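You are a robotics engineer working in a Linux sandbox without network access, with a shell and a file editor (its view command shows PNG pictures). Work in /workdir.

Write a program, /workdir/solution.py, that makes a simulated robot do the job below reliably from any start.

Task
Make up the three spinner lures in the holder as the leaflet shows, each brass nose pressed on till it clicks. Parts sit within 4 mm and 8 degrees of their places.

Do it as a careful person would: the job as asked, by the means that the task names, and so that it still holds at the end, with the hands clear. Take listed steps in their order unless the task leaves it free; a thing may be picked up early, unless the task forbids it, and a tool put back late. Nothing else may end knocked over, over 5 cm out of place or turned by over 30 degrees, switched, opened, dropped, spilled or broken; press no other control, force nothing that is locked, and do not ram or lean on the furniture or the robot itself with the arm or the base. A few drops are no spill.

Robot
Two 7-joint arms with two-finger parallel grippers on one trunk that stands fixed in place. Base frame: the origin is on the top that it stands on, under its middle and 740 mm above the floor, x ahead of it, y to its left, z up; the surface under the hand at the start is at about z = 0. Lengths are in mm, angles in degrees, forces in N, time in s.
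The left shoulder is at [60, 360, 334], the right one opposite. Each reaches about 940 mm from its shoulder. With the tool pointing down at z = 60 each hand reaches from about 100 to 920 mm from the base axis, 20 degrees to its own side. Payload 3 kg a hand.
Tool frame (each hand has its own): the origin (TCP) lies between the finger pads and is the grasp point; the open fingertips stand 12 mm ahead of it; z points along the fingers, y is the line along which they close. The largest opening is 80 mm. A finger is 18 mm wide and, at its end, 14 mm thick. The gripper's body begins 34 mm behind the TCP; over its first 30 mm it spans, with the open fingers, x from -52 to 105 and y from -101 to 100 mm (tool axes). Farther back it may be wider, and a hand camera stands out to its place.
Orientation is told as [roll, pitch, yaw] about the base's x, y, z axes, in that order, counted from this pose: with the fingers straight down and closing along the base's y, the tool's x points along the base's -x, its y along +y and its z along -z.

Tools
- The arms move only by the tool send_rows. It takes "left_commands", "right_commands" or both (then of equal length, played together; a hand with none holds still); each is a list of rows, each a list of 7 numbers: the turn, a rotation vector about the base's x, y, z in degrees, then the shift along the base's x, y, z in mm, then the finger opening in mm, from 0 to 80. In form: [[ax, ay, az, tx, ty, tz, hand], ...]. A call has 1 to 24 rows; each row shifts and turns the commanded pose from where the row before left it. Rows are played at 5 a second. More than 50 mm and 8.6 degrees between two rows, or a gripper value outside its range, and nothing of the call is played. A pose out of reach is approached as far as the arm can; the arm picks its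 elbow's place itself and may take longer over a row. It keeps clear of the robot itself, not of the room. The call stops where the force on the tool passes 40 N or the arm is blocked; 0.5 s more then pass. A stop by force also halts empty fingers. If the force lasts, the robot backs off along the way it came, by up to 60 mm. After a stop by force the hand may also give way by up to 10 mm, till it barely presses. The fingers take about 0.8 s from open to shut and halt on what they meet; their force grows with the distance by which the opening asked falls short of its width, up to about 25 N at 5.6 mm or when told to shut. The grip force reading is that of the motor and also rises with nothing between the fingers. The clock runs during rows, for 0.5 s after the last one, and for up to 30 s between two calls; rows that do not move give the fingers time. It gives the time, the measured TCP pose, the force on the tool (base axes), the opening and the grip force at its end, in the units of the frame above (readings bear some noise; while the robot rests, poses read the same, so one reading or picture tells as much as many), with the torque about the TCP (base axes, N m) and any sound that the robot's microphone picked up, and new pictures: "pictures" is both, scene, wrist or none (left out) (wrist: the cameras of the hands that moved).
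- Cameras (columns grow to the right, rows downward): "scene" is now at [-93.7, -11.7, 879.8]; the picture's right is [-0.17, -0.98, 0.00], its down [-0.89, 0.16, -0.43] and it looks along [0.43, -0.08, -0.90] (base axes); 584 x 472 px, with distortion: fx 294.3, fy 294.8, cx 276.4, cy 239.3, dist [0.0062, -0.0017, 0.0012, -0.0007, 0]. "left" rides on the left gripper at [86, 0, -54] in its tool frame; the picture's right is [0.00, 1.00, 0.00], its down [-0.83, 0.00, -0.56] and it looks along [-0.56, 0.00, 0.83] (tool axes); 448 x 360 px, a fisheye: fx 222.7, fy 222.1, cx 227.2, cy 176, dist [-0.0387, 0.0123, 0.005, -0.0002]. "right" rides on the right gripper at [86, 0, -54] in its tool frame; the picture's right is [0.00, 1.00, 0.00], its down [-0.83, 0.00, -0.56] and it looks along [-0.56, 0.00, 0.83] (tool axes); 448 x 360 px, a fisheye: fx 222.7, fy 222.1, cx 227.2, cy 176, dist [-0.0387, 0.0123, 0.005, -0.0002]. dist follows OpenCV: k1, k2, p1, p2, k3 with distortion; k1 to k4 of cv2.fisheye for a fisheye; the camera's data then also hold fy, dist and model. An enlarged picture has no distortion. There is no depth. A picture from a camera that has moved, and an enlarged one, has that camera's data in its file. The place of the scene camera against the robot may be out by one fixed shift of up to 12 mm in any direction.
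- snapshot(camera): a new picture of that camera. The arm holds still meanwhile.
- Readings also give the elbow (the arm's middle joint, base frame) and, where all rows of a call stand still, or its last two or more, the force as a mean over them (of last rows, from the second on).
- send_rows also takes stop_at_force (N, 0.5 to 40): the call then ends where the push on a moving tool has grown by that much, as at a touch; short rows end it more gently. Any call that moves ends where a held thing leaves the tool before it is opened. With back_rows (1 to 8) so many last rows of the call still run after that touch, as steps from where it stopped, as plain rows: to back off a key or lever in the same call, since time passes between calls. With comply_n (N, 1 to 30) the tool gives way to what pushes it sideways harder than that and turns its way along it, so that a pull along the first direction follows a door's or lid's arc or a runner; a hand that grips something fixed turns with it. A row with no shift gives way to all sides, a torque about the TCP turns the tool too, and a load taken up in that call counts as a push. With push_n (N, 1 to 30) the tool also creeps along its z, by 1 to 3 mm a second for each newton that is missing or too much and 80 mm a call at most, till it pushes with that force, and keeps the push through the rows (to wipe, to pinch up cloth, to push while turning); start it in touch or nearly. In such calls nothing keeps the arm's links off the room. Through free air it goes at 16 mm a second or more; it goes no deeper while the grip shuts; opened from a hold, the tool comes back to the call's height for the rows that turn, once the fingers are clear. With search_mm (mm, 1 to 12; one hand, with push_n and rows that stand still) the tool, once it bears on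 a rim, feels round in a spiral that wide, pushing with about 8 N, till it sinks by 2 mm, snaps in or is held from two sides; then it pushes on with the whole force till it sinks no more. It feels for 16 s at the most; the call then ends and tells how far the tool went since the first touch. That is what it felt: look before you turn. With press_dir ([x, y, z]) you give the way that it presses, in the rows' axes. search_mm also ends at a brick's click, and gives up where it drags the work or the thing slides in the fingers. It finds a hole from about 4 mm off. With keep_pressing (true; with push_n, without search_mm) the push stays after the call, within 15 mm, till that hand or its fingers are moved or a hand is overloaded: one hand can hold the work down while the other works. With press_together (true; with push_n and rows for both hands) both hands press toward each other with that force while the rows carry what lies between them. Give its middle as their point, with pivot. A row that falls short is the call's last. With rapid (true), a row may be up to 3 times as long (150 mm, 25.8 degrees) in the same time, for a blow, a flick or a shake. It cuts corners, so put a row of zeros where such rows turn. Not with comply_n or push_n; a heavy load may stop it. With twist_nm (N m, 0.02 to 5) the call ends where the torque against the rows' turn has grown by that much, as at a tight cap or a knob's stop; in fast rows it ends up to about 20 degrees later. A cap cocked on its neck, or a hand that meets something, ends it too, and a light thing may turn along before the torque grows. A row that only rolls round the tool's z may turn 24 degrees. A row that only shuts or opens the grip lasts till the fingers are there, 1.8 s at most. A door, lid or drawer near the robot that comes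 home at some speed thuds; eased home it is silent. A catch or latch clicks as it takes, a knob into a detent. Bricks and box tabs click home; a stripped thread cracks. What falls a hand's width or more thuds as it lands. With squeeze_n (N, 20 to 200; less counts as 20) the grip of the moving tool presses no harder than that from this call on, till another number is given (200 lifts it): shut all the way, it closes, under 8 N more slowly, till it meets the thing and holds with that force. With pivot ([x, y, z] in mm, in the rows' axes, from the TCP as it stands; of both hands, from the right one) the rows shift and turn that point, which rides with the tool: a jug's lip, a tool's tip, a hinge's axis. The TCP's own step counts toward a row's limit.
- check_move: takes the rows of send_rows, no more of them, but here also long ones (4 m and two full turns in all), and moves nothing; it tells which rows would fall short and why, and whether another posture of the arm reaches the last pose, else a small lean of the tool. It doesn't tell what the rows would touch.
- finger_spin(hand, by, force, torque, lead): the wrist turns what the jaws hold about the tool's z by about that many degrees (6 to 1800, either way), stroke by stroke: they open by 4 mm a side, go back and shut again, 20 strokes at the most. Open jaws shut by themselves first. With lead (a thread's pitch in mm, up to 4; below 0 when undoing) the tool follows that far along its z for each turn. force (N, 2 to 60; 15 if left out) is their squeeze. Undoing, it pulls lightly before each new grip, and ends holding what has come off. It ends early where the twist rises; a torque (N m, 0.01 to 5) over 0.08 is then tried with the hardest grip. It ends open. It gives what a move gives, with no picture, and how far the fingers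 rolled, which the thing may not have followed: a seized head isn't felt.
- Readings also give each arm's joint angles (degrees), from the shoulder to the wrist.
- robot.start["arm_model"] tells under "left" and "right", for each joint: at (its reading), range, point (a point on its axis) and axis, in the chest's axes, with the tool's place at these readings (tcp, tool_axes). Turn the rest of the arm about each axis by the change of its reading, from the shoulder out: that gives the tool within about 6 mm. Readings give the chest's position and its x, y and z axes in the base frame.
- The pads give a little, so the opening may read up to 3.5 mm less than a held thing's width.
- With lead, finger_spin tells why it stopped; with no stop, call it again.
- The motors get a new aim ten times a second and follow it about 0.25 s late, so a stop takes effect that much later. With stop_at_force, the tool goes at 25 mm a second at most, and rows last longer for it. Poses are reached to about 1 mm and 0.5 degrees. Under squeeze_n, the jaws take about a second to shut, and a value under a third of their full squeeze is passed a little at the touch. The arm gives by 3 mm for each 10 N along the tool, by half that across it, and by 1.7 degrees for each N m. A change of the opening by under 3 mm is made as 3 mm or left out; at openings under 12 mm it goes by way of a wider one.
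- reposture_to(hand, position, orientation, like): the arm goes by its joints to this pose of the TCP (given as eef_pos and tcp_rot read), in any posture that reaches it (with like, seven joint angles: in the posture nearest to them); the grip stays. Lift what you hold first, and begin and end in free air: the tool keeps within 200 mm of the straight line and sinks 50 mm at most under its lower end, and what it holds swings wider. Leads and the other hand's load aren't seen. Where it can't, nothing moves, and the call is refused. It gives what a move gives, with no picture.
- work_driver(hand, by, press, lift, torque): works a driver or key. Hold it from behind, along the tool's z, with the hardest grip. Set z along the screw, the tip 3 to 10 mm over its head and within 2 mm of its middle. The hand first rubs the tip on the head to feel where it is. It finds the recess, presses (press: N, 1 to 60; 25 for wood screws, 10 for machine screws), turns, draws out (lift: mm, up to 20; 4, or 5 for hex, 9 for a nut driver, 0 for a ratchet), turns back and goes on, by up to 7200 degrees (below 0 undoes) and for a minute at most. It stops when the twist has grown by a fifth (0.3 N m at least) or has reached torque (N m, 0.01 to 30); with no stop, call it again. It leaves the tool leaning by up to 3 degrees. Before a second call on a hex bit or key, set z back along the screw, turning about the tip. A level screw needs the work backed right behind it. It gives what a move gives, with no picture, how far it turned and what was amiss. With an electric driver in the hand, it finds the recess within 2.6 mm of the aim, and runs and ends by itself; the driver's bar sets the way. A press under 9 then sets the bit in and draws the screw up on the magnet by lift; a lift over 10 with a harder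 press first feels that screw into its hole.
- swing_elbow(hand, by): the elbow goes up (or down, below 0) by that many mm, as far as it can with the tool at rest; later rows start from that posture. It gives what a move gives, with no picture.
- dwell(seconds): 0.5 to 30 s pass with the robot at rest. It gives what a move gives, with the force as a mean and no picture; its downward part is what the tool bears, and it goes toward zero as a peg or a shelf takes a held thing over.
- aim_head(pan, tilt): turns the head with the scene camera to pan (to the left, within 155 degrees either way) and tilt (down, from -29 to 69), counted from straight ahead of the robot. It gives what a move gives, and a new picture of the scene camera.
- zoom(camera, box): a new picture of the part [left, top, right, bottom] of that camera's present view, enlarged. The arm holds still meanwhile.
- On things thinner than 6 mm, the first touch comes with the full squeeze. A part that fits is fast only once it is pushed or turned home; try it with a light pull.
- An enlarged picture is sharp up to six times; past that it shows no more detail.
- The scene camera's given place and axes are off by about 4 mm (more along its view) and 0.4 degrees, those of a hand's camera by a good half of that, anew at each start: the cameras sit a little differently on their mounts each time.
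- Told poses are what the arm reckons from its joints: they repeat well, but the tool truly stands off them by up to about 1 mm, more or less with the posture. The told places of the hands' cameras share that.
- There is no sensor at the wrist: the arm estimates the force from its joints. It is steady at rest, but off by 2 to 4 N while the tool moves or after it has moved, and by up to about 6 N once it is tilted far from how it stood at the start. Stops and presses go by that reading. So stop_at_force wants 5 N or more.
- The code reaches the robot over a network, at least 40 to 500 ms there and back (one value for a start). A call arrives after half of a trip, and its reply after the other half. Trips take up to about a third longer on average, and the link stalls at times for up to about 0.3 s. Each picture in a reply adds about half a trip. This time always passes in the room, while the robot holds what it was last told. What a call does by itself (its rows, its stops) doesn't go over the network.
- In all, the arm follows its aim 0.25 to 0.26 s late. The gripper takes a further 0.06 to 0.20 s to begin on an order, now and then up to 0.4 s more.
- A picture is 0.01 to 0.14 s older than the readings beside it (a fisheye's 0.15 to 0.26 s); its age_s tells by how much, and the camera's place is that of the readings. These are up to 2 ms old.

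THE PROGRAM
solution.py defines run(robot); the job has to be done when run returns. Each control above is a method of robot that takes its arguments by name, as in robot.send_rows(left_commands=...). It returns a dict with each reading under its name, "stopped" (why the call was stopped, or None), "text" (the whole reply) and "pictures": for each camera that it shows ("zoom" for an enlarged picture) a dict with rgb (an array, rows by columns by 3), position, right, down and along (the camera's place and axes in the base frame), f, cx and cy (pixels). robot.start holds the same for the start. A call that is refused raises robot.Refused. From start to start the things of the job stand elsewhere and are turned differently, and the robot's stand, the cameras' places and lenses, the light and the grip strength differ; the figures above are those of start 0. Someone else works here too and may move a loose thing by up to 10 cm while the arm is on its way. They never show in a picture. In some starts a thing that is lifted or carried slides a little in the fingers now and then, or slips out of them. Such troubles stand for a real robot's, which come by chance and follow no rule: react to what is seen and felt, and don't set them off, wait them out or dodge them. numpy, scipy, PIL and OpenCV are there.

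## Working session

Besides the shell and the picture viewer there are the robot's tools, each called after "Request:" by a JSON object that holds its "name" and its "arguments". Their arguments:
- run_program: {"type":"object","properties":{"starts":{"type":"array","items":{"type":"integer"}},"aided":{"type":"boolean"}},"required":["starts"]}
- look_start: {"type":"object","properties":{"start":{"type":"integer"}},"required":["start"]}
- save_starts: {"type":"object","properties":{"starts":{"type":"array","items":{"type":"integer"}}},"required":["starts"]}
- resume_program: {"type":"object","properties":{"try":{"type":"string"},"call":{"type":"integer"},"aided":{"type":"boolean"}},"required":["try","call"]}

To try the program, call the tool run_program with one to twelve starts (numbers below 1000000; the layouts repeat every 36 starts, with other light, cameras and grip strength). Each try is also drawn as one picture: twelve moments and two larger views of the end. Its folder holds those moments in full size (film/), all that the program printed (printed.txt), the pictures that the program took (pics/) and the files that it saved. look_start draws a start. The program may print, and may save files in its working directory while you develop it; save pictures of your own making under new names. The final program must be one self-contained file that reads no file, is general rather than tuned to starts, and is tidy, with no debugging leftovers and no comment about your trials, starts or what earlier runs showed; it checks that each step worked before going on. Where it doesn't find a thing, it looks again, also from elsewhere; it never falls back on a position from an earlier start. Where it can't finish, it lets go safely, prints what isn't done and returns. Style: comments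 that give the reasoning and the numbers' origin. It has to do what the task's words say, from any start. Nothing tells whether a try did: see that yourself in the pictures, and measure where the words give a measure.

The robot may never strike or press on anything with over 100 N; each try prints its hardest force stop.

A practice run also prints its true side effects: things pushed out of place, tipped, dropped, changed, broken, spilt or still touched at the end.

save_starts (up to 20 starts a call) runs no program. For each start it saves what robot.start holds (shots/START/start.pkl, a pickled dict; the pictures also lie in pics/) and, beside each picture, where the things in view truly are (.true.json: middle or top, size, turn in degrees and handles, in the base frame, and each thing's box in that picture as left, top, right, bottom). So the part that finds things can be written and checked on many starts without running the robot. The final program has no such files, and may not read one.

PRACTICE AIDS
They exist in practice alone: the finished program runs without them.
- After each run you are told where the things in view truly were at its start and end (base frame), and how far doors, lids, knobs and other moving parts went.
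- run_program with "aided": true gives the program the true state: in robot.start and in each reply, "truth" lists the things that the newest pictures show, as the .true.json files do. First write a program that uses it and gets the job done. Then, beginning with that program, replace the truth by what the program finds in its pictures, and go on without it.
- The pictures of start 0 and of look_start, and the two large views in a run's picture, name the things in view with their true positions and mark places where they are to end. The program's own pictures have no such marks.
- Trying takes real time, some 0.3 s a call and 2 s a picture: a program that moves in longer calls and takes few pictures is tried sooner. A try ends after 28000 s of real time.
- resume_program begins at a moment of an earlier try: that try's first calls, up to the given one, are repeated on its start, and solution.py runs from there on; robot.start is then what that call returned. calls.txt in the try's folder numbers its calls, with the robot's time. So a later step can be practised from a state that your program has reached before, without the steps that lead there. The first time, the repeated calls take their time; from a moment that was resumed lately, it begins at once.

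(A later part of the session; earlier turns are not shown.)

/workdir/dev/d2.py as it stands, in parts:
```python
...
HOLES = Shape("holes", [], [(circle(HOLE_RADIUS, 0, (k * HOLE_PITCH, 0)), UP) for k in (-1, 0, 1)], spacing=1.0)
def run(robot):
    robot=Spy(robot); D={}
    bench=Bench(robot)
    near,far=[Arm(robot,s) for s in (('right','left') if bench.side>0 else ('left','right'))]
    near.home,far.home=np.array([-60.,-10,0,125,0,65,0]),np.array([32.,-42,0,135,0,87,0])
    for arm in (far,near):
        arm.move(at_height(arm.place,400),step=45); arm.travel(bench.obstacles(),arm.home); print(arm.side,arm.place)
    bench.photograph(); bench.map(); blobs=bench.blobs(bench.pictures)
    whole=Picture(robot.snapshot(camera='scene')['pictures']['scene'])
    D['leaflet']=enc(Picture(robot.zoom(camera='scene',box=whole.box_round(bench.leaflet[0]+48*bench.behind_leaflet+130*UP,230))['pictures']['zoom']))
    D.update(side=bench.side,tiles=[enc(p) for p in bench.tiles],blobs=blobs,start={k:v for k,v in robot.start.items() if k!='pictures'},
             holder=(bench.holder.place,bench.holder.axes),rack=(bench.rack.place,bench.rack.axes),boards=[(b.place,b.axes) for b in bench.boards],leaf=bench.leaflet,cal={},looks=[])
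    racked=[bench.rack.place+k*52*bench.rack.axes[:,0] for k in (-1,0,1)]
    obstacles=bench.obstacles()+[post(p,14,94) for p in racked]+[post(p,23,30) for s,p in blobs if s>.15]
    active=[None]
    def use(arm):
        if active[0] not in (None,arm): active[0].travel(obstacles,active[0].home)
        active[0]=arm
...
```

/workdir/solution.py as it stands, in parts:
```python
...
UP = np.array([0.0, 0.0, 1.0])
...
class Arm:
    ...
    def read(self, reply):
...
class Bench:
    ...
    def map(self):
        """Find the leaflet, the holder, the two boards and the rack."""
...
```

View /workdir/v/m.png

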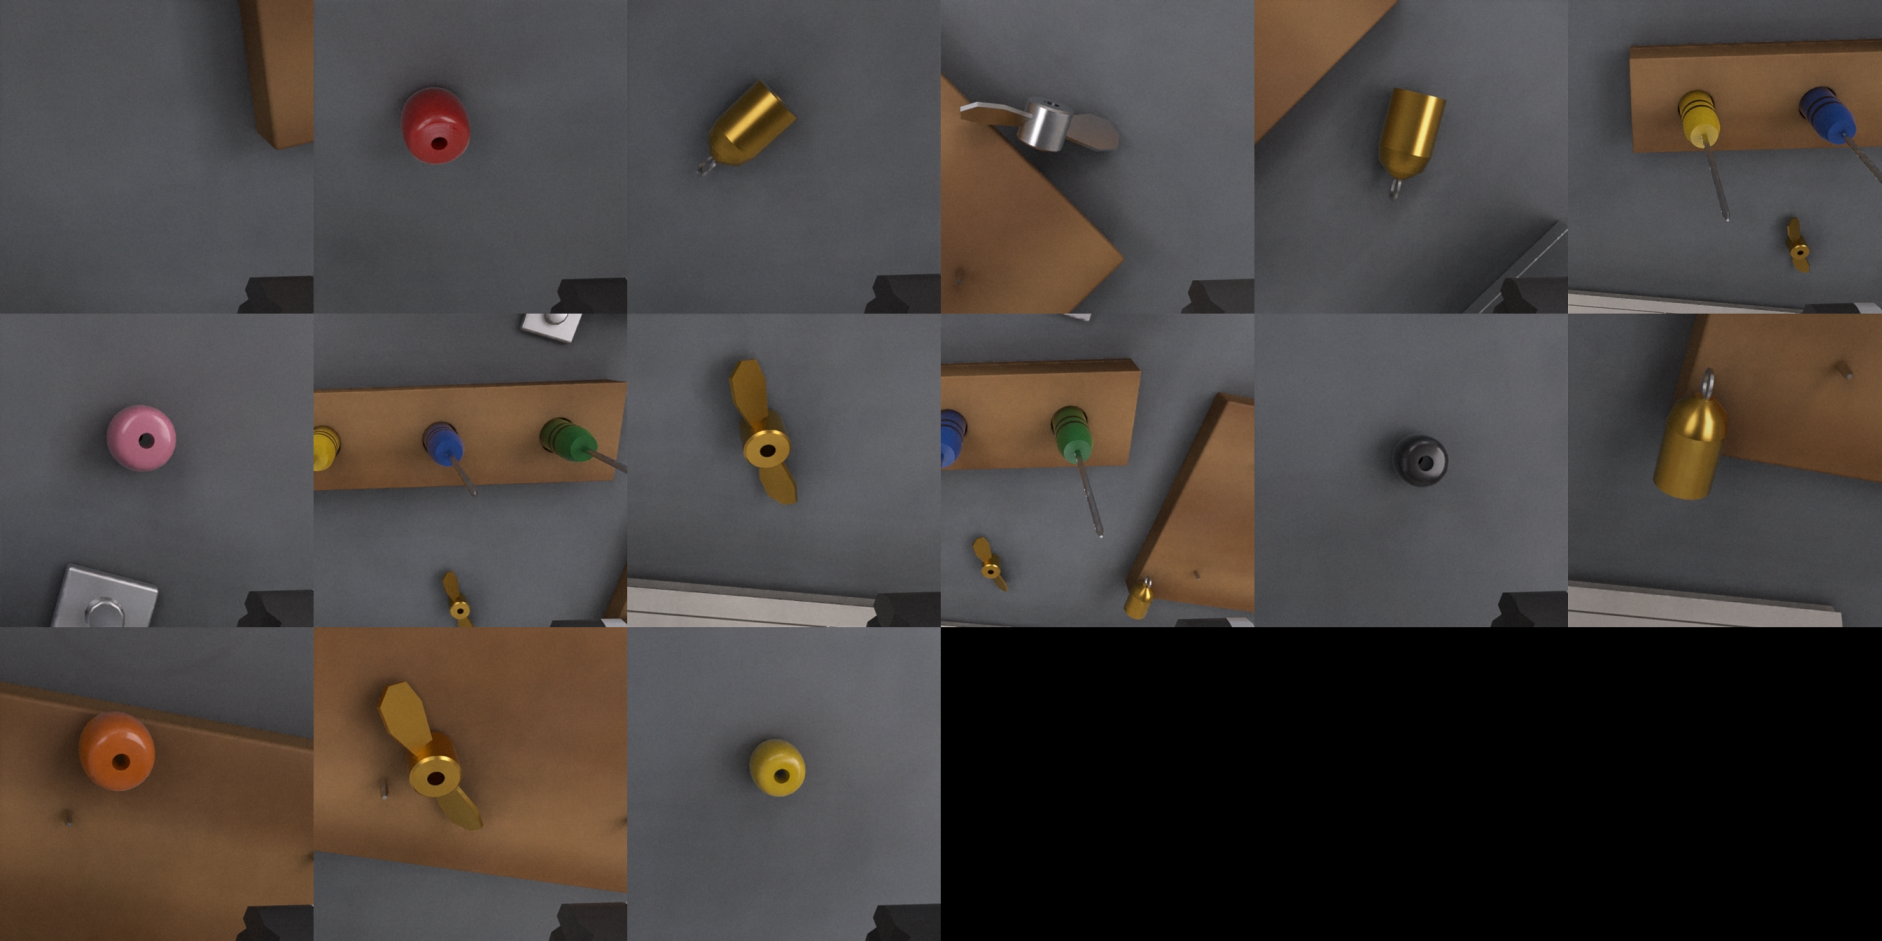

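```bash
cd /workdir; python3 - <<'E'
s=open('dev/d2.py').read()
s=s.replace("def run(robot):","LOG=open('log.txt','w')\ndef print(*a): LOG.write(' '.join(map(str,a))+'\\n'); LOG.flush()\ndef run(robot):").replace('130*UP,230','130*UP,265')
open('dev/d2.py','w').write(s)
E
cat src/[a-g]_*.py dev/d2.py > solution.py
```

```text
(no output)
```

Request:
{"name": "run_program", "arguments": {"starts": [108,109,110,113,114,115,116,117,118], "aided": true}}

```text
start 108: the program ran to its end; ended at 240 s after 167 calls; force stops 0; side effects: none; picture: runs/017_start108/film.png
truly, at the start (base frame, mm): yellow lure body middle [454.0, -154.0, 49.0], turned -44.0 degrees; big red bead middle [602.0, -190.0, 7.0], turned 43.0 degrees; gold propeller middle [315.0, 41.0, 5.0], turned 32.0 degrees; small black bead middle [359.0, -1.0, 6.0], turned 41.0 degrees; green lure body middle [380.0, -81.0, 49.0], turned -44.0 degrees; big orange bead middle [103.0, -70.0, 7.0], turned 78.0 degrees; silver propeller middle [441.0, -252.0, 5.0], turned -116.0 degrees; small white bead middle [477.0, -222.0, 6.0], turned 151.0 degrees; blue lure body middle [417.0, -118.0, 49.0], turned -44.0 degrees; big pink bead middle [202.0, -143.0, 7.0], turned -101.0 degrees; gold propeller middle [361.0, -307.0, 5.0], turned 105.0 degrees; brass nose middle [569.0, -155.0, 7.0], turned 32.0 degrees; brass nose middle [147.0, -130.0, 7.0], turned -33.0 degrees; brass nose middle [695.0, -427.0, 7.0], turned 179.0 degrees; leaflet middle [640.0, -13.0, 133.0], turned -45.0 degrees; lure body rack middle [417.0, -118.0, 9.0], turned -44.0 degrees
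truly, at the end (base frame, mm): yellow lure body middle [454.0, -154.0, 49.0], turned -44.0 degrees; big red bead middle [602.0, -190.0, 7.0], turned 43.0 degrees; gold propeller middle [315.0, 41.0, 5.0], turned 32.0 degrees; small black bead middle [359.0, -1.0, 6.0], turned 41.0 degrees; green lure body middle [380.0, -81.0, 49.0], turned -44.0 degrees; big orange bead middle [103.0, -70.0, 7.0], turned 78.0 degrees; silver propeller middle [441.0, -252.0, 5.0], turned -116.0 degrees; small white bead middle [477.0, -222.0, 6.0], turned 151.0 degrees; blue lure body middle [417.0, -118.0, 49.0], turned -44.0 degrees; big pink bead middle [202.0, -143.0, 7.0], turned -101.0 degrees; gold propeller middle [361.0, -307.0, 5.0], turned 105.0 degrees; brass nose middle [569.0, -155.0, 7.0], turned 32.0 degrees; brass nose middle [147.0, -130.0, 7.0], turned -33.0 degrees; brass nose middle [695.0, -427.0, 7.0], turned 179.0 degrees

start 109: the program ran to its end; ended at 253 s after 159 calls; force stops 0; side effects: none; picture: runs/017_start109/film.png
truly, at the start (base frame, mm): yellow lure body middle [494.0, -199.0, 49.0], turned -45.0 degrees; big red bead middle [455.0, -351.0, 19.0], turned -17.0 degrees; gold propeller middle [105.0, -2.0, 5.0], turned 46.0 degrees; green lure body middle [420.0, -126.0, 49.0], turned -45.0 degrees; big orange bead middle [179.0, -91.0, 19.0], turned -21.0 degrees; silver propeller middle [444.0, -41.0, 5.0], turned -109.0 degrees; small white bead middle [653.0, -256.0, 6.0], turned 120.0 degrees; blue lure body middle [457.0, -163.0, 49.0], turned -45.0 degrees; big pink bead middle [486.0, -424.0, 19.0], turned -138.0 degrees; gold propeller middle [369.0, 1.0, 5.0], turned -176.0 degrees; small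 yellow bead middle [281.0, 68.0, 6.0], turned 34.0 degrees; brass nose middle [601.0, -193.0, 7.0], turned 84.0 degrees; brass nose middle [237.0, 32.0, 6.0], turned 65.0 degrees; brass nose middle [566.0, -208.0, 7.0], turned 24.0 degrees; leaflet middle [668.0, -30.0, 133.0], turned -47.0 degrees; bead board middle [466.0, -393.0, 9.0], turned -77.0 degrees
truly, at the end (base frame, mm): yellow lure body middle [494.0, -199.0, 49.0], turned -45.0 degrees; big red bead middle [455.0, -351.0, 19.0], turned -17.0 degrees; gold propeller middle [105.0, -2.0, 5.0], turned 46.0 degrees; green lure body middle [420.0, -126.0, 49.0], turned -45.0 degrees; big orange bead middle [179.0, -91.0, 19.0], turned -21.0 degrees; silver propeller middle [444.0, -41.0, 5.0], turned -109.0 degrees; small white bead middle [653.0, -256.0, 6.0], turned 120.0 degrees; blue lure body middle [457.0, -163.0, 49.0], turned -45.0 degrees; big pink bead middle [486.0, -424.0, 19.0], turned -138.0 degrees; gold propeller middle [369.0, 1.0, 5.0], turned -176.0 degrees; small yellow bead middle [281.0, 68.0, 6.0], turned 34.0 degrees; brass nose middle [601.0, -193.0, 7.0], turned 84.0 degrees; brass nose middle [237.0, 32.0, 6.0], turned 65.0 degrees; brass nose middle [566.0, -208.0, 7.0], turned 24.0 degrees

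start 110: the program ran to its end; ended at 208 s after 160 calls; force stops 0; side effects: none; picture: runs/017_start110/film.png
truly, at the start (base frame, mm): yellow lure body middle [410.0, 89.0, 49.0], turned -103.0 degrees; big red bead middle [262.0, -62.0, 7.0], turned 144.0 degrees; gold propeller middle [559.0, 182.0, 5.0], turned 55.0 degrees; small black bead middle [569.0, 129.0, 6.0], turned -139.0 degrees; green lure body middle [434.0, 190.0, 49.0], turned -103.0 degrees; big orange bead middle [421.0, 412.0, 7.0], turned -176.0 degrees; silver propeller middle [361.0, -55.0, 5.0], turned 77.0 degrees; blue lure body middle [422.0, 139.0, 49.0], turned -103.0 degrees; big pink bead middle [305.0, -42.0, 7.0], turned 86.0 degrees; gold propeller middle [411.0, 334.0, 5.0], turned -21.0 degrees; small yellow bead middle [616.0, 455.0, 6.0], turned -115.0 degrees; brass nose middle [371.0, 6.0, 7.0], turned 29.0 degrees; brass nose middle [543.0, 493.0, 7.0], turned -69.0 degrees; brass nose middle [480.0, 44.0, 7.0], turned -105.0 degrees; leaflet middle [621.0, -11.0, 133.0], turned -131.0 degrees; bead board middle [548.0, 350.0, 9.0], turned -135.0 degrees
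truly, at the end (base frame, mm): yellow lure body middle [410.0, 89.0, 49.0], turned -103.0 degrees; big red bead middle [262.0, -62.0, 7.0], turned 144.0 degrees; gold propeller middle [559.0, 182.0, 5.0], turned 55.0 degrees; small black bead middle [569.0, 129.0, 6.0], turned -139.0 degrees; green lure body middle [434.0, 190.0, 49.0], turned -103.0 degrees; big orange bead middle [421.0, 412.0, 7.0], turned -176.0 degrees; silver propeller middle [361.0, -55.0, 5.0], turned 77.0 degrees; blue lure body middle [422.0, 139.0, 49.0], turned -103.0 degrees; big pink bead middle [305.0, -42.0, 7.0], turned 86.0 degrees; gold propeller middle [382.0, 406.0, 5.0], turned 20.0 degrees; small yellow bead middle [616.0, 455.0, 6.0], turned -115.0 degrees; brass nose middle [371.0, 6.0, 7.0], turned 29.0 degrees; brass nose middle [543.0, 493.0, 7.0], turned -69.0 degrees; brass nose middle [480.0, 44.0, 7.0], turned -105.0 degrees

start 113: the program ran to its end; ended at 229 s after 159 calls; force stops 0; side effects: none; picture: runs/017_start113/film.png
truly, at the start (base frame, mm): yellow lure body middle [391.0, 101.0, 49.0], turned -135.0 degrees; big red bead middle [351.0, 146.0, 7.0], turned -94.0 degrees; gold propeller middle [565.0, 514.0, 5.0], turned 88.0 degrees; small black bead middle [479.0, 387.0, 6.0], turned -44.0 degrees; green lure body middle [464.0, 175.0, 49.0], turned -135.0 degrees; big orange bead middle [408.0, 190.0, 7.0], turned 172.0 degrees; silver propeller middle [233.0, 146.0, 5.0], turned -56.0 degrees; small white bead middle [255.0, 15.0, 18.0], turned 147.0 degrees; blue lure body middle [428.0, 138.0, 49.0], turned -135.0 degrees; big pink bead middle [501.0, 125.0, 7.0], turned 104.0 degrees; gold propeller middle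 [460.0, 278.0, 5.0], turned -79.0 degrees; small yellow bead middle [343.0, 429.0, 6.0], turned 5.0 degrees; brass nose middle [294.0, -66.0, 7.0], turned 153.0 degrees; brass nose middle [575.0, 225.0, 19.0], turned 33.0 degrees; leaflet middle [618.0, 18.0, 133.0], turned -132.0 degrees; lure body rack middle [428.0, 138.0, 9.0], turned -135.0 degrees
truly, at the end (base frame, mm): yellow lure body middle [391.0, 101.0, 49.0], turned -135.0 degrees; big red bead middle [351.0, 146.0, 7.0], turned -94.0 degrees; gold propeller middle [565.0, 514.0, 5.0], turned 88.0 degrees; green lure body middle [464.0, 175.0, 49.0], turned -135.0 degrees; big orange bead middle [408.0, 190.0, 7.0], turned 172.0 degrees; silver propeller middle [233.0, 146.0, 5.0], turned -56.0 degrees; small white bead middle [255.0, 15.0, 18.0], turned 147.0 degrees; blue lure body middle [428.0, 138.0, 49.0], turned -135.0 degrees; big pink bead middle [501.0, 125.0, 7.0], turned 104.0 degrees; gold propeller middle [460.0, 278.0, 5.0], turned -79.0 degrees; small yellow bead middle [343.0, 429.0, 6.0], turned 5.0 degrees; brass nose middle [294.0, -66.0, 7.0], turned 153.0 degrees; brass nose middle [575.0, 225.0, 19.0], turned 33.0 degrees; brass nose middle [135.0, 92.0, 7.0], turned -168.0 degrees

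start 114: the program ran to its end; ended at 217 s after 170 calls; force stops 0; side effects: none; picture: runs/017_start114/film.png
truly, at the start (base frame, mm): yellow lure body middle [444.0, -135.0, 49.0], turned -40.0 degrees; big red bead middle [410.0, -282.0, 7.0], turned 155.0 degrees; gold propeller middle [532.0, -185.0, 5.0], turned -171.0 degrees; small black bead middle [213.0, 150.0, 6.0], turned -18.0 degrees; green lure body middle [364.0, -68.0, 49.0], turned -40.0 degrees; big orange bead middle [233.0, -50.0, 19.0], turned -2.0 degrees; silver propeller middle [334.0, -116.0, 5.0], turned 163.0 degrees; small white bead middle [265.0, -270.0, 6.0], turned -101.0 degrees; blue lure body middle [404.0, -101.0, 49.0], turned -40.0 degrees; big pink bead middle [690.0, -342.0, 7.0], turned 109.0 degrees; gold propeller middle [119.0, -154.0, 5.0], turned -159.0 degrees; small yellow bead middle [279.0, 89.0, 6.0], turned 41.0 degrees; brass nose middle [508.0, -450.0, 7.0], turned -61.0 degrees; brass nose middle [108.0, 80.0, 7.0], turned 64.0 degrees; brass nose middle [401.0, -339.0, 7.0], turned 63.0 degrees; leaflet middle [565.0, 52.0, 133.0], turned -49.0 degrees
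truly, at the end (base frame, mm): yellow lure body middle [444.0, -135.0, 49.0], turned -40.0 degrees; big red bead middle [410.0, -282.0, 7.0], turned 155.0 degrees; gold propeller middle [532.0, -185.0, 5.0], turned -171.0 degrees; small black bead middle [213.0, 150.0, 6.0], turned -18.0 degrees; green lure body middle [364.0, -68.0, 49.0], turned -40.0 degrees; big orange bead middle [233.0, -50.0, 19.0], turned -2.0 degrees; silver propeller middle [334.0, -116.0, 5.0], turned 163.0 degrees; small white bead middle [265.0, -270.0, 6.0], turned -101.0 degrees; blue lure body middle [404.0, -101.0, 49.0], turned -40.0 degrees; big pink bead middle [690.0, -342.0, 7.0], turned 109.0 degrees; gold propeller middle [119.0, -154.0, 5.0], turned -159.0 degrees; small yellow bead middle [279.0, 89.0, 6.0], turned 41.0 degrees; brass nose middle [508.0, -450.0, 7.0], turned -61.0 degrees; brass nose middle [108.0, 80.0, 7.0], turned 64.0 degrees; brass nose middle [401.0, -339.0, 7.0], turned 63.0 degrees

start 115: the program ran to its end; ended at 246 s after 168 calls; force stops 0; side effects: none; picture: runs/017_start115/film.png
truly, at the start (base frame, mm): yellow lure body middle [512.0, -190.0, 49.0], turned -35.0 degrees; big red bead middle [397.0, -339.0, 7.0], turned -145.0 degrees; gold propeller middle [403.0, 71.0, 5.0], turned 151.0 degrees; green lure body middle [427.0, -130.0, 49.0], turned -35.0 degrees; big orange bead middle [315.0, -238.0, 7.0], turned -150.0 degrees; silver propeller middle [533.0, -448.0, 17.0], turned 79.0 degrees; small white bead middle [490.0, -318.0, 6.0], turned -127.0 degrees; blue lure body middle [470.0, -160.0, 49.0], turned -35.0 degrees; big pink bead middle [607.0, -480.0, 7.0], turned -129.0 degrees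; gold propeller middle [204.0, -246.0, 5.0], turned -73.0 degrees; brass nose middle [417.0, -478.0, 18.0], turned 42.0 degrees; brass nose middle [149.0, 119.0, 7.0], turned 57.0 degrees; brass nose middle [441.0, -508.0, 18.0], turned 123.0 degrees; leaflet middle [652.0, -100.0, 133.0], turned -44.0 degrees; bead board middle [488.0, -473.0, 9.0], turned -38.0 degrees; lure body rack middle [470.0, -160.0, 9.0], turned -35.0 degrees
truly, at the end (base frame, mm): yellow lure body middle [512.0, -190.0, 49.0], turned -35.0 degrees; big red bead middle [397.0, -339.0, 7.0], turned -145.0 degrees; gold propeller middle [403.0, 71.0, 5.0], turned 151.0 degrees; green lure body middle [427.0, -130.0, 49.0], turned -35.0 degrees; big orange bead middle [315.0, -238.0, 7.0], turned -150.0 degrees; silver propeller middle [533.0, -448.0, 17.0], turned 79.0 degrees; small white bead middle [525.0, -382.0, 6.0], turned -129.0 degrees; blue lure body middle [470.0, -160.0, 49.0], turned -35.0 degrees; big pink bead middle [607.0, -480.0, 7.0], turned -129.0 degrees; gold propeller middle [204.0, -246.0, 5.0], turned -73.0 degrees; brass nose middle [417.0, -478.0, 18.0], turned 42.0 degrees; brass nose middle [149.0, 119.0, 7.0], turned 57.0 degrees; brass nose middle [441.0, -508.0, 18.0], turned 123.0 degrees

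start 116: the program ran to its end; ended at 236 s after 169 calls; force stops 0; side effects: none; picture: runs/017_start116/film.png
truly, at the start (base frame, mm): yellow lure body middle [392.0, 93.0, 49.0], turned -137.0 degrees; big red bead middle [431.0, 240.0, 7.0], turned 60.0 degrees; gold propeller middle [638.0, 316.0, 5.0], turned 118.0 degrees; small black bead middle [475.0, 101.0, 6.0], turned -118.0 degrees; green lure body middle [468.0, 165.0, 49.0], turned -137.0 degrees; big orange bead middle [506.0, 80.0, 7.0], turned -17.0 degrees; silver propeller middle [271.0, 274.0, 5.0], turned 15.0 degrees; blue lure body middle [430.0, 129.0, 49.0], turned -137.0 degrees; big pink bead middle [314.0, -48.0, 7.0], turned -63.0 degrees; gold propeller middle [360.0, 368.0, 5.0], turned -3.0 degrees; small yellow bead middle [546.0, 282.0, 18.0], turned -55.0 degrees; brass nose middle [371.0, 188.0, 7.0], turned -169.0 degrees; brass nose middle [503.0, 132.0, 7.0], turned 64.0 degrees; brass nose middle [233.0, 124.0, 7.0], turned -91.0 degrees; leaflet middle [632.0, 0.0, 133.0], turned -139.0 degrees; bead board middle [549.0, 366.0, 9.0], turned -129.0 degrees
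truly, at the end (base frame, mm): yellow lure body middle [392.0, 93.0, 49.0], turned -137.0 degrees; big red bead middle [431.0, 240.0, 7.0], turned 60.0 degrees; gold propeller middle [638.0, 316.0, 5.0], turned 118.0 degrees; small black bead middle [475.0, 101.0, 6.0], turned -118.0 degrees; green lure body middle [468.0, 165.0, 49.0], turned -137.0 degrees; big orange bead middle [506.0, 80.0, 7.0], turned -17.0 degrees; silver propeller middle [271.0, 274.0, 5.0], turned 15.0 degrees; blue lure body middle [430.0, 129.0, 49.0], turned -137.0 degrees; big pink bead middle [314.0, -48.0, 7.0], turned -63.0 degrees; gold propeller middle [360.0, 368.0, 5.0], turned -3.0 degrees; brass nose middle [371.0, 188.0, 7.0], turned -169.0 degrees; brass nose middle [503.0, 132.0, 7.0], turned 64.0 degrees; brass nose middle [233.0, 124.0, 7.0], turned -91.0 degrees

start 117: the program ran to its end; ended at 277 s after 166 calls; force stops 0; side effects: none; picture: runs/017_start117/film.png
truly, at the start (base frame, mm): yellow lure body middle [494.0, -200.0, 49.0], turned -53.0 degrees; big red bead middle [464.0, -424.0, 7.0], turned 24.0 degrees; gold propeller middle [141.0, -84.0, 5.0], turned 105.0 degrees; small black bead middle [296.0, -253.0, 6.0], turned -121.0 degrees; green lure body middle [431.0, -117.0, 49.0], turned -53.0 degrees; big orange bead middle [353.0, -30.0, 7.0], turned 64.0 degrees; silver propeller middle [561.0, -165.0, 5.0], turned 114.0 degrees; small white bead middle [362.0, -149.0, 6.0], turned 177.0 degrees; blue lure body middle [462.0, -159.0, 49.0], turned -53.0 degrees; big pink bead middle [694.0, -343.0, 7.0], turned -179.0 degrees; gold propeller middle [338.0, -102.0, 5.0], turned 92.0 degrees; small yellow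 bead middle [421.0, -208.0, 6.0], turned 153.0 degrees; brass nose middle [505.0, -443.0, 7.0], turned 64.0 degrees; brass nose middle [312.0, 78.0, 7.0], turned -11.0 degrees; brass nose middle [436.0, -238.0, 7.0], turned 86.0 degrees; leaflet middle [604.0, 45.0, 133.0], turned -47.0 degrees
truly, at the end (base frame, mm): yellow lure body middle [494.0, -200.0, 49.0], turned -53.0 degrees; big red bead middle [464.0, -424.0, 7.0], turned 24.0 degrees; gold propeller middle [141.0, -84.0, 5.0], turned 105.0 degrees; small black bead middle [296.0, -253.0, 6.0], turned -121.0 degrees; green lure body middle [431.0, -117.0, 49.0], turned -53.0 degrees; big orange bead middle [353.0, -30.0, 7.0], turned 64.0 degrees; silver propeller middle [561.0, -165.0, 5.0], turned 114.0 degrees; small white bead middle [362.0, -149.0, 6.0], turned 177.0 degrees; blue lure body middle [462.0, -159.0, 49.0], turned -53.0 degrees; big pink bead middle [694.0, -343.0, 7.0], turned -179.0 degrees; gold propeller middle [338.0, -102.0, 5.0], turned 92.0 degrees; small yellow bead middle [421.0, -208.0, 6.0], turned 153.0 degrees; brass nose middle [505.0, -443.0, 7.0], turned 64.0 degrees; brass nose middle [312.0, 78.0, 7.0], turned -11.0 degrees; brass nose middle [436.0, -238.0, 7.0], turned 86.0 degrees

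start 118: the program ran to its end; ended at 200 s after 150 calls; force stops 0; side effects: none; picture: runs/017_start118/film.png
truly, at the start (base frame, mm): yellow lure body middle [457.0, -254.0, 49.0], turned -71.0 degrees; big red bead middle [636.0, -218.0, 7.0], turned 112.0 degrees; gold propeller middle [340.0, -46.0, 5.0], turned 56.0 degrees; small black bead middle [503.0, -118.0, 6.0], turned 52.0 degrees; green lure body middle [423.0, -156.0, 49.0], turned -71.0 degrees; big orange bead middle [231.0, -219.0, 7.0], turned -156.0 degrees; silver propeller middle [565.0, -186.0, 5.0], turned 120.0 degrees; small white bead middle [465.0, -470.0, 6.0], turned 81.0 degrees; blue lure body middle [440.0, -205.0, 49.0], turned -71.0 degrees; big pink bead middle [579.0, -265.0, 7.0], turned -88.0 degrees; gold propeller middle [278.0, 90.0, 5.0], turned 29.0 degrees; small yellow bead middle [306.0, 30.0, 6.0], turned -30.0 degrees; brass nose middle [559.0, -403.0, 19.0], turned 120.0 degrees; brass nose middle [280.0, -103.0, 7.0], turned -128.0 degrees; brass nose middle [614.0, -418.0, 19.0], turned 134.0 degrees; leaflet middle [619.0, 19.0, 133.0], turned -43.0 degrees
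truly, at the end (base frame, mm): yellow lure body middle [457.0, -254.0, 49.0], turned -71.0 degrees; big red bead middle [636.0, -218.0, 7.0], turned 112.0 degrees; gold propeller middle [340.0, -46.0, 5.0], turned 56.0 degrees; small black bead middle [503.0, -118.0, 6.0], turned 52.0 degrees; green lure body middle [423.0, -156.0, 49.0], turned -71.0 degrees; silver propeller middle [565.0, -186.0, 5.0], turned 120.0 degrees; small white bead middle [465.0, -470.0, 6.0], turned 81.0 degrees; blue lure body middle [440.0, -205.0, 49.0], turned -71.0 degrees; big pink bead middle [579.0, -265.0, 7.0], turned -88.0 degrees; gold propeller middle [278.0, 90.0, 5.0], turned 29.0 degrees; small yellow bead middle [306.0, 30.0, 6.0], turned -30.0 degrees; brass nose middle [559.0, -403.0, 19.0], turned 120.0 degrees; brass nose middle [280.0, -103.0, 7.0], turned -128.0 degrees; brass nose middle [614.0, -418.0, 19.0], turned 134.0 degrees
```

Request:
{"name": "run_program", "arguments": {"starts": [119,120,121,122,123,124,125,126,127], "aided": true}}

```text
start 119: the program ran to its end; ended at 220 s after 152 calls; force stops 0; side effects: none; picture: runs/018_start119/film.png
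truly, at the start (base frame, mm): yellow lure body middle [490.0, -213.0, 49.0], turned -38.0 degrees; big red bead middle [642.0, -235.0, 7.0], turned -120.0 degrees; gold propeller middle [563.0, -141.0, 5.0], turned -116.0 degrees; green lure body middle [408.0, -149.0, 49.0], turned -38.0 degrees; big orange bead middle [248.0, 31.0, 19.0], turned -93.0 degrees; silver propeller middle [417.0, -314.0, 5.0], turned 52.0 degrees; small white bead middle [479.0, -342.0, 18.0], turned 114.0 degrees; blue lure body middle [449.0, -181.0, 49.0], turned -38.0 degrees; big pink bead middle [221.0, -187.0, 7.0], turned 137.0 degrees; gold propeller middle [332.0, -110.0, 5.0], turned -89.0 degrees; small yellow bead middle [284.0, -259.0, 6.0], turned -139.0 degrees; brass nose middle [714.0, -379.0, 7.0], turned 84.0 degrees; brass nose middle [317.0, 67.0, 11.0], turned 83.0 degrees; brass nose middle [469.0, -406.0, 19.0], turned -114.0 degrees; leaflet middle [578.0, 60.0, 133.0], turned -44.0 degrees; lure body rack middle [449.0, -181.0, 9.0], turned -38.0 degrees
truly, at the end (base frame, mm): yellow lure body middle [490.0, -213.0, 49.0], turned -38.0 degrees; big red bead middle [642.0, -235.0, 7.0], turned -120.0 degrees; gold propeller middle [563.0, -141.0, 5.0], turned -116.0 degrees; green lure body middle [408.0, -149.0, 49.0], turned -38.0 degrees; big orange bead middle [248.0, 31.0, 19.0], turned -93.0 degrees; silver propeller middle [417.0, -314.0, 5.0], turned 52.0 degrees; small white bead middle [479.0, -342.0, 18.0], turned 114.0 degrees; blue lure body middle [449.0, -181.0, 49.0], turned -38.0 degrees; big pink bead middle [221.0, -187.0, 7.0], turned 137.0 degrees; gold propeller middle [332.0, -110.0, 5.0], turned -89.0 degrees; small yellow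 bead middle [284.0, -259.0, 6.0], turned -139.0 degrees; brass nose middle [714.0, -379.0, 7.0], turned 84.0 degrees; brass nose middle [317.0, 67.0, 11.0], turned 83.0 degrees; brass nose middle [469.0, -406.0, 19.0], turned -114.0 degrees

start 120: the program ran to its end; ended at 265 s after 147 calls; force stops 0; side effects: none; picture: runs/018_start120/film.png
truly, at the start (base frame, mm): yellow lure body middle [396.0, 98.0, 49.0], turned -142.0 degrees; big red bead middle [418.0, 203.0, 7.0], turned 7.0 degrees; gold propeller middle [371.0, 328.0, 5.0], turned -38.0 degrees; small black bead middle [495.0, 100.0, 6.0], turned 3.0 degrees; green lure body middle [479.0, 161.0, 49.0], turned -142.0 degrees; big orange bead middle [509.0, 460.0, 7.0], turned 138.0 degrees; silver propeller middle [293.0, 136.0, 5.0], turned 21.0 degrees; small white bead middle [240.0, 17.0, 18.0], turned 14.0 degrees; blue lure body middle [438.0, 130.0, 49.0], turned -142.0 degrees; big pink bead middle [318.0, -51.0, 7.0], turned -172.0 degrees; gold propeller middle [666.0, 443.0, 5.0], turned 13.0 degrees; small yellow bead middle [556.0, 231.0, 6.0], turned -76.0 degrees; brass nose middle [154.0, -61.0, 19.0], turned 0.0 degrees; brass nose middle [479.0, 255.0, 7.0], turned 25.0 degrees; brass nose middle [218.0, 157.0, 7.0], turned -60.0 degrees; leaflet middle [590.0, -15.0, 133.0], turned -139.0 degrees
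truly, at the end (base frame, mm): yellow lure body middle [396.0, 98.0, 49.0], turned -142.0 degrees; big red bead middle [418.0, 203.0, 7.0], turned 7.0 degrees; gold propeller middle [371.0, 328.0, 5.0], turned -38.0 degrees; green lure body middle [479.0, 161.0, 49.0], turned -142.0 degrees; big orange bead middle [509.0, 460.0, 7.0], turned 138.0 degrees; silver propeller middle [293.0, 136.0, 5.0], turned 21.0 degrees; small white bead middle [240.0, 17.0, 18.0], turned 14.0 degrees; blue lure body middle [438.0, 130.0, 49.0], turned -142.0 degrees; big pink bead middle [379.0, 3.0, 7.0], turned 178.0 degrees; gold propeller middle [666.0, 443.0, 5.0], turned 13.0 degrees; brass nose middle [154.0, -61.0, 19.0], turned 0.0 degrees; brass nose middle [479.0, 255.0, 7.0], turned 25.0 degrees; brass nose middle [218.0, 157.0, 7.0], turned -60.0 degrees

start 121: the program ran to its end; ended at 230 s after 158 calls; force stops 0; side effects: none; picture: runs/018_start121/film.png
truly, at the start (base frame, mm): yellow lure body middle [380.0, -110.0, 49.0], turned -50.0 degrees; big red bead middle [289.0, -262.0, 7.0], turned -3.0 degrees; gold propeller middle [191.0, 41.0, 17.0], turned -122.0 degrees; small black bead middle [239.0, 137.0, 6.0], turned 98.0 degrees; green lure body middle [313.0, -31.0, 49.0], turned -50.0 degrees; silver propeller middle [385.0, -7.0, 5.0], turned -27.0 degrees; small white bead middle [262.0, -400.0, 6.0], turned 106.0 degrees; blue lure body middle [347.0, -70.0, 49.0], turned -50.0 degrees; big pink bead middle [279.0, 56.0, 7.0], turned -179.0 degrees; gold propeller middle [148.0, 108.0, 17.0], turned -170.0 degrees; brass nose middle [555.0, -388.0, 7.0], turned -129.0 degrees; brass nose middle [225.0,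 17.0, 19.0], turned -9.0 degrees; brass nose middle [543.0, -209.0, 7.0], turned -94.0 degrees; leaflet middle [560.0, 9.0, 133.0], turned -44.0 degrees; bead board middle [477.0, -279.0, 9.0], turned -45.0 degrees; lure body rack middle [347.0, -70.0, 9.0], turned -50.0 degrees
truly, at the end (base frame, mm): yellow lure body middle [380.0, -110.0, 49.0], turned -50.0 degrees; big red bead middle [289.0, -262.0, 7.0], turned -3.0 degrees; gold propeller middle [191.0, 41.0, 17.0], turned -122.0 degrees; small black bead middle [239.0, 137.0, 6.0], turned 98.0 degrees; green lure body middle [313.0, -31.0, 49.0], turned -50.0 degrees; silver propeller middle [385.0, -7.0, 5.0], turned -27.0 degrees; blue lure body middle [347.0, -70.0, 49.0], turned -50.0 degrees; big pink bead middle [279.0, 56.0, 7.0], turned -179.0 degrees; gold propeller middle [148.0, 108.0, 17.0], turned -170.0 degrees; brass nose middle [555.0, -388.0, 7.0], turned -129.0 degrees; brass nose middle [225.0, 17.0, 19.0], turned -9.0 degrees; brass nose middle [543.0, -209.0, 7.0], turned -94.0 degrees

start 122: the program ran to its end; ended at 235 s after 166 calls; force stops 0; side effects: none; picture: runs/018_start122/film.png
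truly, at the start (base frame, mm): yellow lure body middle [472.0, -171.0, 49.0], turned -47.0 degrees; big red bead middle [380.0, -371.0, 7.0], turned 51.0 degrees; gold propeller middle [129.0, 93.0, 5.0], turned 13.0 degrees; small black bead middle [386.0, -329.0, 6.0], turned -64.0 degrees; green lure body middle [401.0, -94.0, 49.0], turned -47.0 degrees; big orange bead middle [223.0, -157.0, 7.0], turned 177.0 degrees; silver propeller middle [570.0, -521.0, 5.0], turned -113.0 degrees; small white bead middle [450.0, -272.0, 6.0], turned 129.0 degrees; blue lure body middle [436.0, -133.0, 49.0], turned -47.0 degrees; big pink bead middle [431.0, -52.0, 7.0], turned 173.0 degrees; gold propeller middle [127.0, -198.0, 5.0], turned 7.0 degrees; small yellow bead middle [328.0, -248.0, 6.0], turned -101.0 degrees; brass nose middle [420.0, -224.0, 7.0], turned 58.0 degrees; brass nose middle [214.0, 108.0, 7.0], turned -139.0 degrees; brass nose middle [465.0, -437.0, 7.0], turned -81.0 degrees; leaflet middle [544.0, 41.0, 133.0], turned -44.0 degrees
truly, at the end (base frame, mm): yellow lure body middle [472.0, -171.0, 49.0], turned -47.0 degrees; big red bead middle [380.0, -371.0, 7.0], turned 51.0 degrees; gold propeller middle [199.0, 161.0, 5.0], turned -10.0 degrees; small black bead middle [386.0, -329.0, 6.0], turned -64.0 degrees; green lure body middle [401.0, -94.0, 49.0], turned -47.0 degrees; silver propeller middle [570.0, -521.0, 5.0], turned -113.0 degrees; small white bead middle [450.0, -272.0, 6.0], turned 129.0 degrees; blue lure body middle [436.0, -133.0, 49.0], turned -47.0 degrees; big pink bead middle [431.0, -52.0, 7.0], turned 173.0 degrees; gold propeller middle [127.0, -198.0, 5.0], turned 7.0 degrees; brass nose middle [420.0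, -224.0, 7.0], turned 58.0 degrees; brass nose middle [214.0, 108.0, 7.0], turned -139.0 degrees; brass nose middle [465.0, -437.0, 7.0], turned -81.0 degrees

start 123: the program ran to its end; ended at 241 s after 160 calls; force stops 0; side effects: none; picture: runs/018_start123/film.png
truly, at the start (base frame, mm): yellow lure body middle [431.0, 124.0, 49.0], turned -143.0 degrees; big red bead middle [143.0, 76.0, 19.0], turned -140.0 degrees; gold propeller middle [635.0, 269.0, 5.0], turned 14.0 degrees; small black bead middle [292.0, 351.0, 6.0], turned -108.0 degrees; green lure body middle [515.0, 186.0, 49.0], turned -143.0 degrees; big orange bead middle [407.0, 349.0, 7.0], turned -17.0 degrees; silver propeller middle [347.0, 69.0, 5.0], turned -4.0 degrees; small white bead middle [379.0, 26.0, 6.0], turned 154.0 degrees; blue lure body middle [473.0, 155.0, 49.0], turned -143.0 degrees; big pink bead middle [428.0, 262.0, 7.0], turned 4.0 degrees; gold propeller middle [403.0, 195.0, 6.0], turned 125.0 degrees; small yellow bead middle [273.0, 193.0, 6.0], turned 155.0 degrees; brass nose middle [227.0, -6.0, 7.0], turned -177.0 degrees; brass nose middle [622.0, 206.0, 7.0], turned 171.0 degrees; brass nose middle [256.0, 240.0, 7.0], turned 143.0 degrees; leaflet middle [663.0, 22.0, 133.0], turned -136.0 degrees
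truly, at the end (base frame, mm): yellow lure body middle [431.0, 124.0, 49.0], turned -143.0 degrees; big red bead middle [143.0, 76.0, 19.0], turned -140.0 degrees; gold propeller middle [635.0, 269.0, 5.0], turned 14.0 degrees; small black bead middle [292.0, 351.0, 6.0], turned -108.0 degrees; green lure body middle [515.0, 186.0, 49.0], turned -143.0 degrees; big orange bead middle [407.0, 349.0, 7.0], turned -17.0 degrees; silver propeller middle [347.0, 69.0, 5.0], turned -4.0 degrees; small white bead middle [379.0, 26.0, 6.0], turned 154.0 degrees; blue lure body middle [473.0, 155.0, 49.0], turned -143.0 degrees; big pink bead middle [428.0, 262.0, 7.0], turned 4.0 degrees; gold propeller middle [403.0, 195.0, 6.0], turned 125.0 degrees; small yellow bead middle [273.0, 193.0, 6.0], turned 155.0 degrees; brass nose middle [227.0, -6.0, 7.0], turned -177.0 degrees; brass nose middle [622.0, 206.0, 7.0], turned 171.0 degrees; brass nose middle [256.0, 240.0, 7.0], turned 143.0 degrees

start 124: the program ran to its end; ended at 206 s after 153 calls; force stops 0; side effects: none; picture: runs/018_start124/film.png
truly, at the start (base frame, mm): yellow lure body middle [388.0, 81.0, 49.0], turned -135.0 degrees; big red bead middle [244.0, -78.0, 7.0], turned 110.0 degrees; gold propeller middle [495.0, 248.0, 5.0], turned 153.0 degrees; small black bead middle [410.0, 338.0, 6.0], turned 149.0 degrees; green lure body middle [461.0, 155.0, 49.0], turned -135.0 degrees; big orange bead middle [511.0, 429.0, 19.0], turned 26.0 degrees; silver propeller middle [145.0, -149.0, 5.0], turned 69.0 degrees; blue lure body middle [424.0, 118.0, 49.0], turned -135.0 degrees; big pink bead middle [259.0, 186.0, 7.0], turned -14.0 degrees; gold propeller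 middle [249.0, 272.0, 5.0], turned -26.0 degrees; small yellow bead middle [563.0, 330.0, 6.0], turned 10.0 degrees; brass nose middle [271.0, 77.0, 19.0], turned 42.0 degrees; brass nose middle [542.0, 511.0, 18.0], turned -42.0 degrees; brass nose middle [216.0, 149.0, 6.0], turned -54.0 degrees; leaflet middle [631.0, 92.0, 133.0], turned -128.0 degrees; bead board middle [505.0, 431.0, 9.0], turned -128.0 degrees
truly, at the end (base frame, mm): yellow lure body middle [388.0, 81.0, 49.0], turned -135.0 degrees; big red bead middle [244.0, -78.0, 7.0], turned 110.0 degrees; gold propeller middle [495.0, 248.0, 5.0], turned 153.0 degrees; small black bead middle [410.0, 338.0, 6.0], turned 149.0 degrees; green lure body middle [461.0, 155.0, 49.0], turned -135.0 degrees; big orange bead middle [511.0, 429.0, 19.0], turned 26.0 degrees; silver propeller middle [145.0, -149.0, 5.0], turned 69.0 degrees; blue lure body middle [424.0, 118.0, 49.0], turned -135.0 degrees; big pink bead middle [259.0, 186.0, 7.0], turned -14.0 degrees; gold propeller middle [249.0, 272.0, 5.0], turned -26.0 degrees; small yellow bead middle [563.0, 330.0, 6.0], turned 10.0 degrees; brass nose middle [271.0, 77.0, 19.0], turned 42.0 degrees; brass nose middle [542.0, 511.0, 18.0], turned -42.0 degrees; brass nose middle [216.0, 149.0, 6.0], turned -54.0 degrees

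start 125: the program ran to its end; ended at 249 s after 182 calls; force stops 0; side effects: none; picture: runs/018_start125/film.png
truly, at the start (base frame, mm): yellow lure body middle [451.0, -168.0, 49.0], turned -34.0 degrees; big red bead middle [288.0, -273.0, 7.0], turned -9.0 degrees; gold propeller middle [180.0, 58.0, 17.0], turned 61.0 degrees; small black bead middle [259.0, -164.0, 6.0], turned 57.0 degrees; green lure body middle [365.0, -109.0, 49.0], turned -34.0 degrees; big orange bead middle [326.0, -151.0, 7.0], turned 67.0 degrees; silver propeller middle [329.0, -312.0, 5.0], turned 98.0 degrees; small white bead middle [457.0, -335.0, 18.0], turned -16.0 degrees; blue lure body middle [408.0, -138.0, 49.0], turned -34.0 degrees; big pink bead middle [613.0, -305.0, 7.0], turned 31.0 degrees; gold propeller middle [116.0, -39.0, 5.0], turned -100.0 degrees; small yellow bead middle [258.0, -299.0, 6.0], turned -103.0 degrees; brass nose middle [474.0, -251.0, 7.0], turned -90.0 degrees; brass nose middle [219.0, -148.0, 7.0], turned -124.0 degrees; brass nose middle [446.0, -393.0, 7.0], turned -15.0 degrees; leaflet middle [600.0, -53.0, 133.0], turned -43.0 degrees
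truly, at the end (base frame, mm): yellow lure body middle [451.0, -168.0, 49.0], turned -34.0 degrees; big red bead middle [288.0, -273.0, 7.0], turned -9.0 degrees; gold propeller middle [180.0, 58.0, 17.0], turned 61.0 degrees; small black bead middle [259.0, -164.0, 6.0], turned 57.0 degrees; green lure body middle [365.0, -109.0, 49.0], turned -34.0 degrees; big orange bead middle [326.0, -151.0, 7.0], turned 67.0 degrees; silver propeller middle [329.0, -312.0, 5.0], turned 98.0 degrees; small white bead middle [457.0, -335.0, 18.0], turned -16.0 degrees; blue lure body middle [408.0, -138.0, 49.0], turned -34.0 degrees; big pink bead middle [613.0, -305.0, 7.0], turned 31.0 degrees; gold propeller middle [116.0, -39.0, 5.0], turned -100.0 degrees; small yellow bead middle [258.0, -299.0, 6.0], turned -103.0 degrees; brass nose middle [474.0, -251.0, 7.0], turned -90.0 degrees; brass nose middle [219.0, -148.0, 7.0], turned -124.0 degrees; brass nose middle [446.0, -393.0, 7.0], turned -15.0 degrees

start 126: the program ran to its end; ended at 256 s after 174 calls; force stops 0; side effects: none; picture: runs/018_start126/film.png
truly, at the start (base frame, mm): yellow lure body middle [417.0, 102.0, 49.0], turned -142.0 degrees; big red bead middle [365.0, 332.0, 7.0], turned -138.0 degrees; gold propeller middle [582.0, 300.0, 17.0], turned -144.0 degrees; small black bead middle [400.0, 37.0, 6.0], turned 93.0 degrees; green lure body middle [499.0, 165.0, 49.0], turned -142.0 degrees; big orange bead middle [297.0, 274.0, 7.0], turned 22.0 degrees; silver propeller middle [421.0, 283.0, 5.0], turned 162.0 degrees; small white bead middle [316.0, 103.0, 6.0], turned -91.0 degrees; blue lure body middle [458.0, 134.0, 49.0], turned -142.0 degrees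; big pink bead middle [385.0, -6.0, 7.0], turned 82.0 degrees; gold propeller middle [458.0, 433.0, 5.0], turned -20.0 degrees; small yellow bead middle [257.0, 152.0, 6.0], turned -142.0 degrees; brass nose middle [97.0, 61.0, 7.0], turned -12.0 degrees; brass nose middle [606.0, 457.0, 7.0], turned 5.0 degrees; brass nose middle [179.0, -133.0, 7.0], turned 73.0 degrees; leaflet middle [591.0, -28.0, 133.0], turned -134.0 degrees
truly, at the end (base frame, mm): yellow lure body middle [417.0, 102.0, 49.0], turned -142.0 degrees; big red bead middle [365.0, 332.0, 7.0], turned -138.0 degrees; gold propeller middle [582.0, 300.0, 17.0], turned -144.0 degrees; small black bead middle [400.0, 37.0, 6.0], turned 93.0 degrees; green lure body middle [499.0, 165.0, 49.0], turned -142.0 degrees; big orange bead middle [297.0, 274.0, 7.0], turned 22.0 degrees; silver propeller middle [421.0, 283.0, 5.0], turned 162.0 degrees; small white bead middle [316.0, 103.0, 6.0], turned -91.0 degrees; blue lure body middle [458.0, 134.0, 49.0], turned -142.0 degrees; big pink bead middle [385.0, -6.0, 7.0], turned 82.0 degrees; gold propeller middle [458.0, 433.0, 5.0], turned -20.0 degrees; small yellow bead middle [257.0, 152.0, 6.0], turned -142.0 degrees; brass nose middle [97.0, 61.0, 7.0], turned -12.0 degrees; brass nose middle [606.0, 457.0, 7.0], turned 5.0 degrees; brass nose middle [179.0, -133.0, 7.0], turned 73.0 degrees

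start 127: the program ran to its end; ended at 220 s after 167 calls; force stops 0; side effects: none; picture: runs/018_start127/film.png
truly, at the start (base frame, mm): yellow lure body middle [504.0, -189.0, 49.0], turned -46.0 degrees; big red bead middle [270.0, -259.0, 7.0], turned 171.0 degrees; gold propeller middle [369.0, -76.0, 5.0], turned 78.0 degrees; small black bead middle [431.0, -32.0, 6.0], turned -44.0 degrees; green lure body middle [432.0, -113.0, 49.0], turned -46.0 degrees; big orange bead middle [223.0, -194.0, 7.0], turned 20.0 degrees; silver propeller middle [622.0, -284.0, 5.0], turned -11.0 degrees; small white bead middle [466.0, -402.0, 18.0], turned -176.0 degrees; blue lure body middle [468.0, -151.0, 49.0], turned -46.0 degrees; big pink bead middle [576.0, -474.0, 7.0], turned -121.0 degrees; gold propeller middle [295.0, 134.0, 5.0], turned 72.0 degrees; brass nose middle [584.0, -172.0, 7.0], turned -81.0 degrees; brass nose middle [321.0, -256.0, 7.0], turned 88.0 degrees; brass nose middle [453.0, -231.0, 7.0], turned -154.0 degrees; leaflet middle [655.0, -28.0, 133.0], turned -49.0 degrees; lure body rack middle [468.0, -151.0, 9.0], turned -46.0 degrees
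truly, at the end (base frame, mm): yellow lure body middle [504.0, -189.0, 49.0], turned -46.0 degrees; big red bead middle [270.0, -259.0, 7.0], turned 171.0 degrees; gold propeller middle [369.0, -76.0, 5.0], turned 78.0 degrees; small black bead middle [431.0, -32.0, 6.0], turned -44.0 degrees; green lure body middle [432.0, -113.0, 49.0], turned -46.0 degrees; big orange bead middle [223.0, -194.0, 7.0], turned 20.0 degrees; silver propeller middle [622.0, -284.0, 5.0], turned -11.0 degrees; small white bead middle [466.0, -402.0, 18.0], turned -176.0 degrees; blue lure body middle [468.0, -151.0, 49.0], turned -46.0 degrees; big pink bead middle [576.0, -474.0, 7.0], turned -121.0 degrees; gold propeller middle [295.0, 134.0, 5.0], turned 72.0 degrees; brass nose middle [584.0, -172.0, 7.0], turned -81.0 degrees; brass nose middle [321.0, -256.0, 7.0], turned 88.0 degrees; brass nose middle [453.0, -231.0, 7.0], turned -154.0 degrees
```

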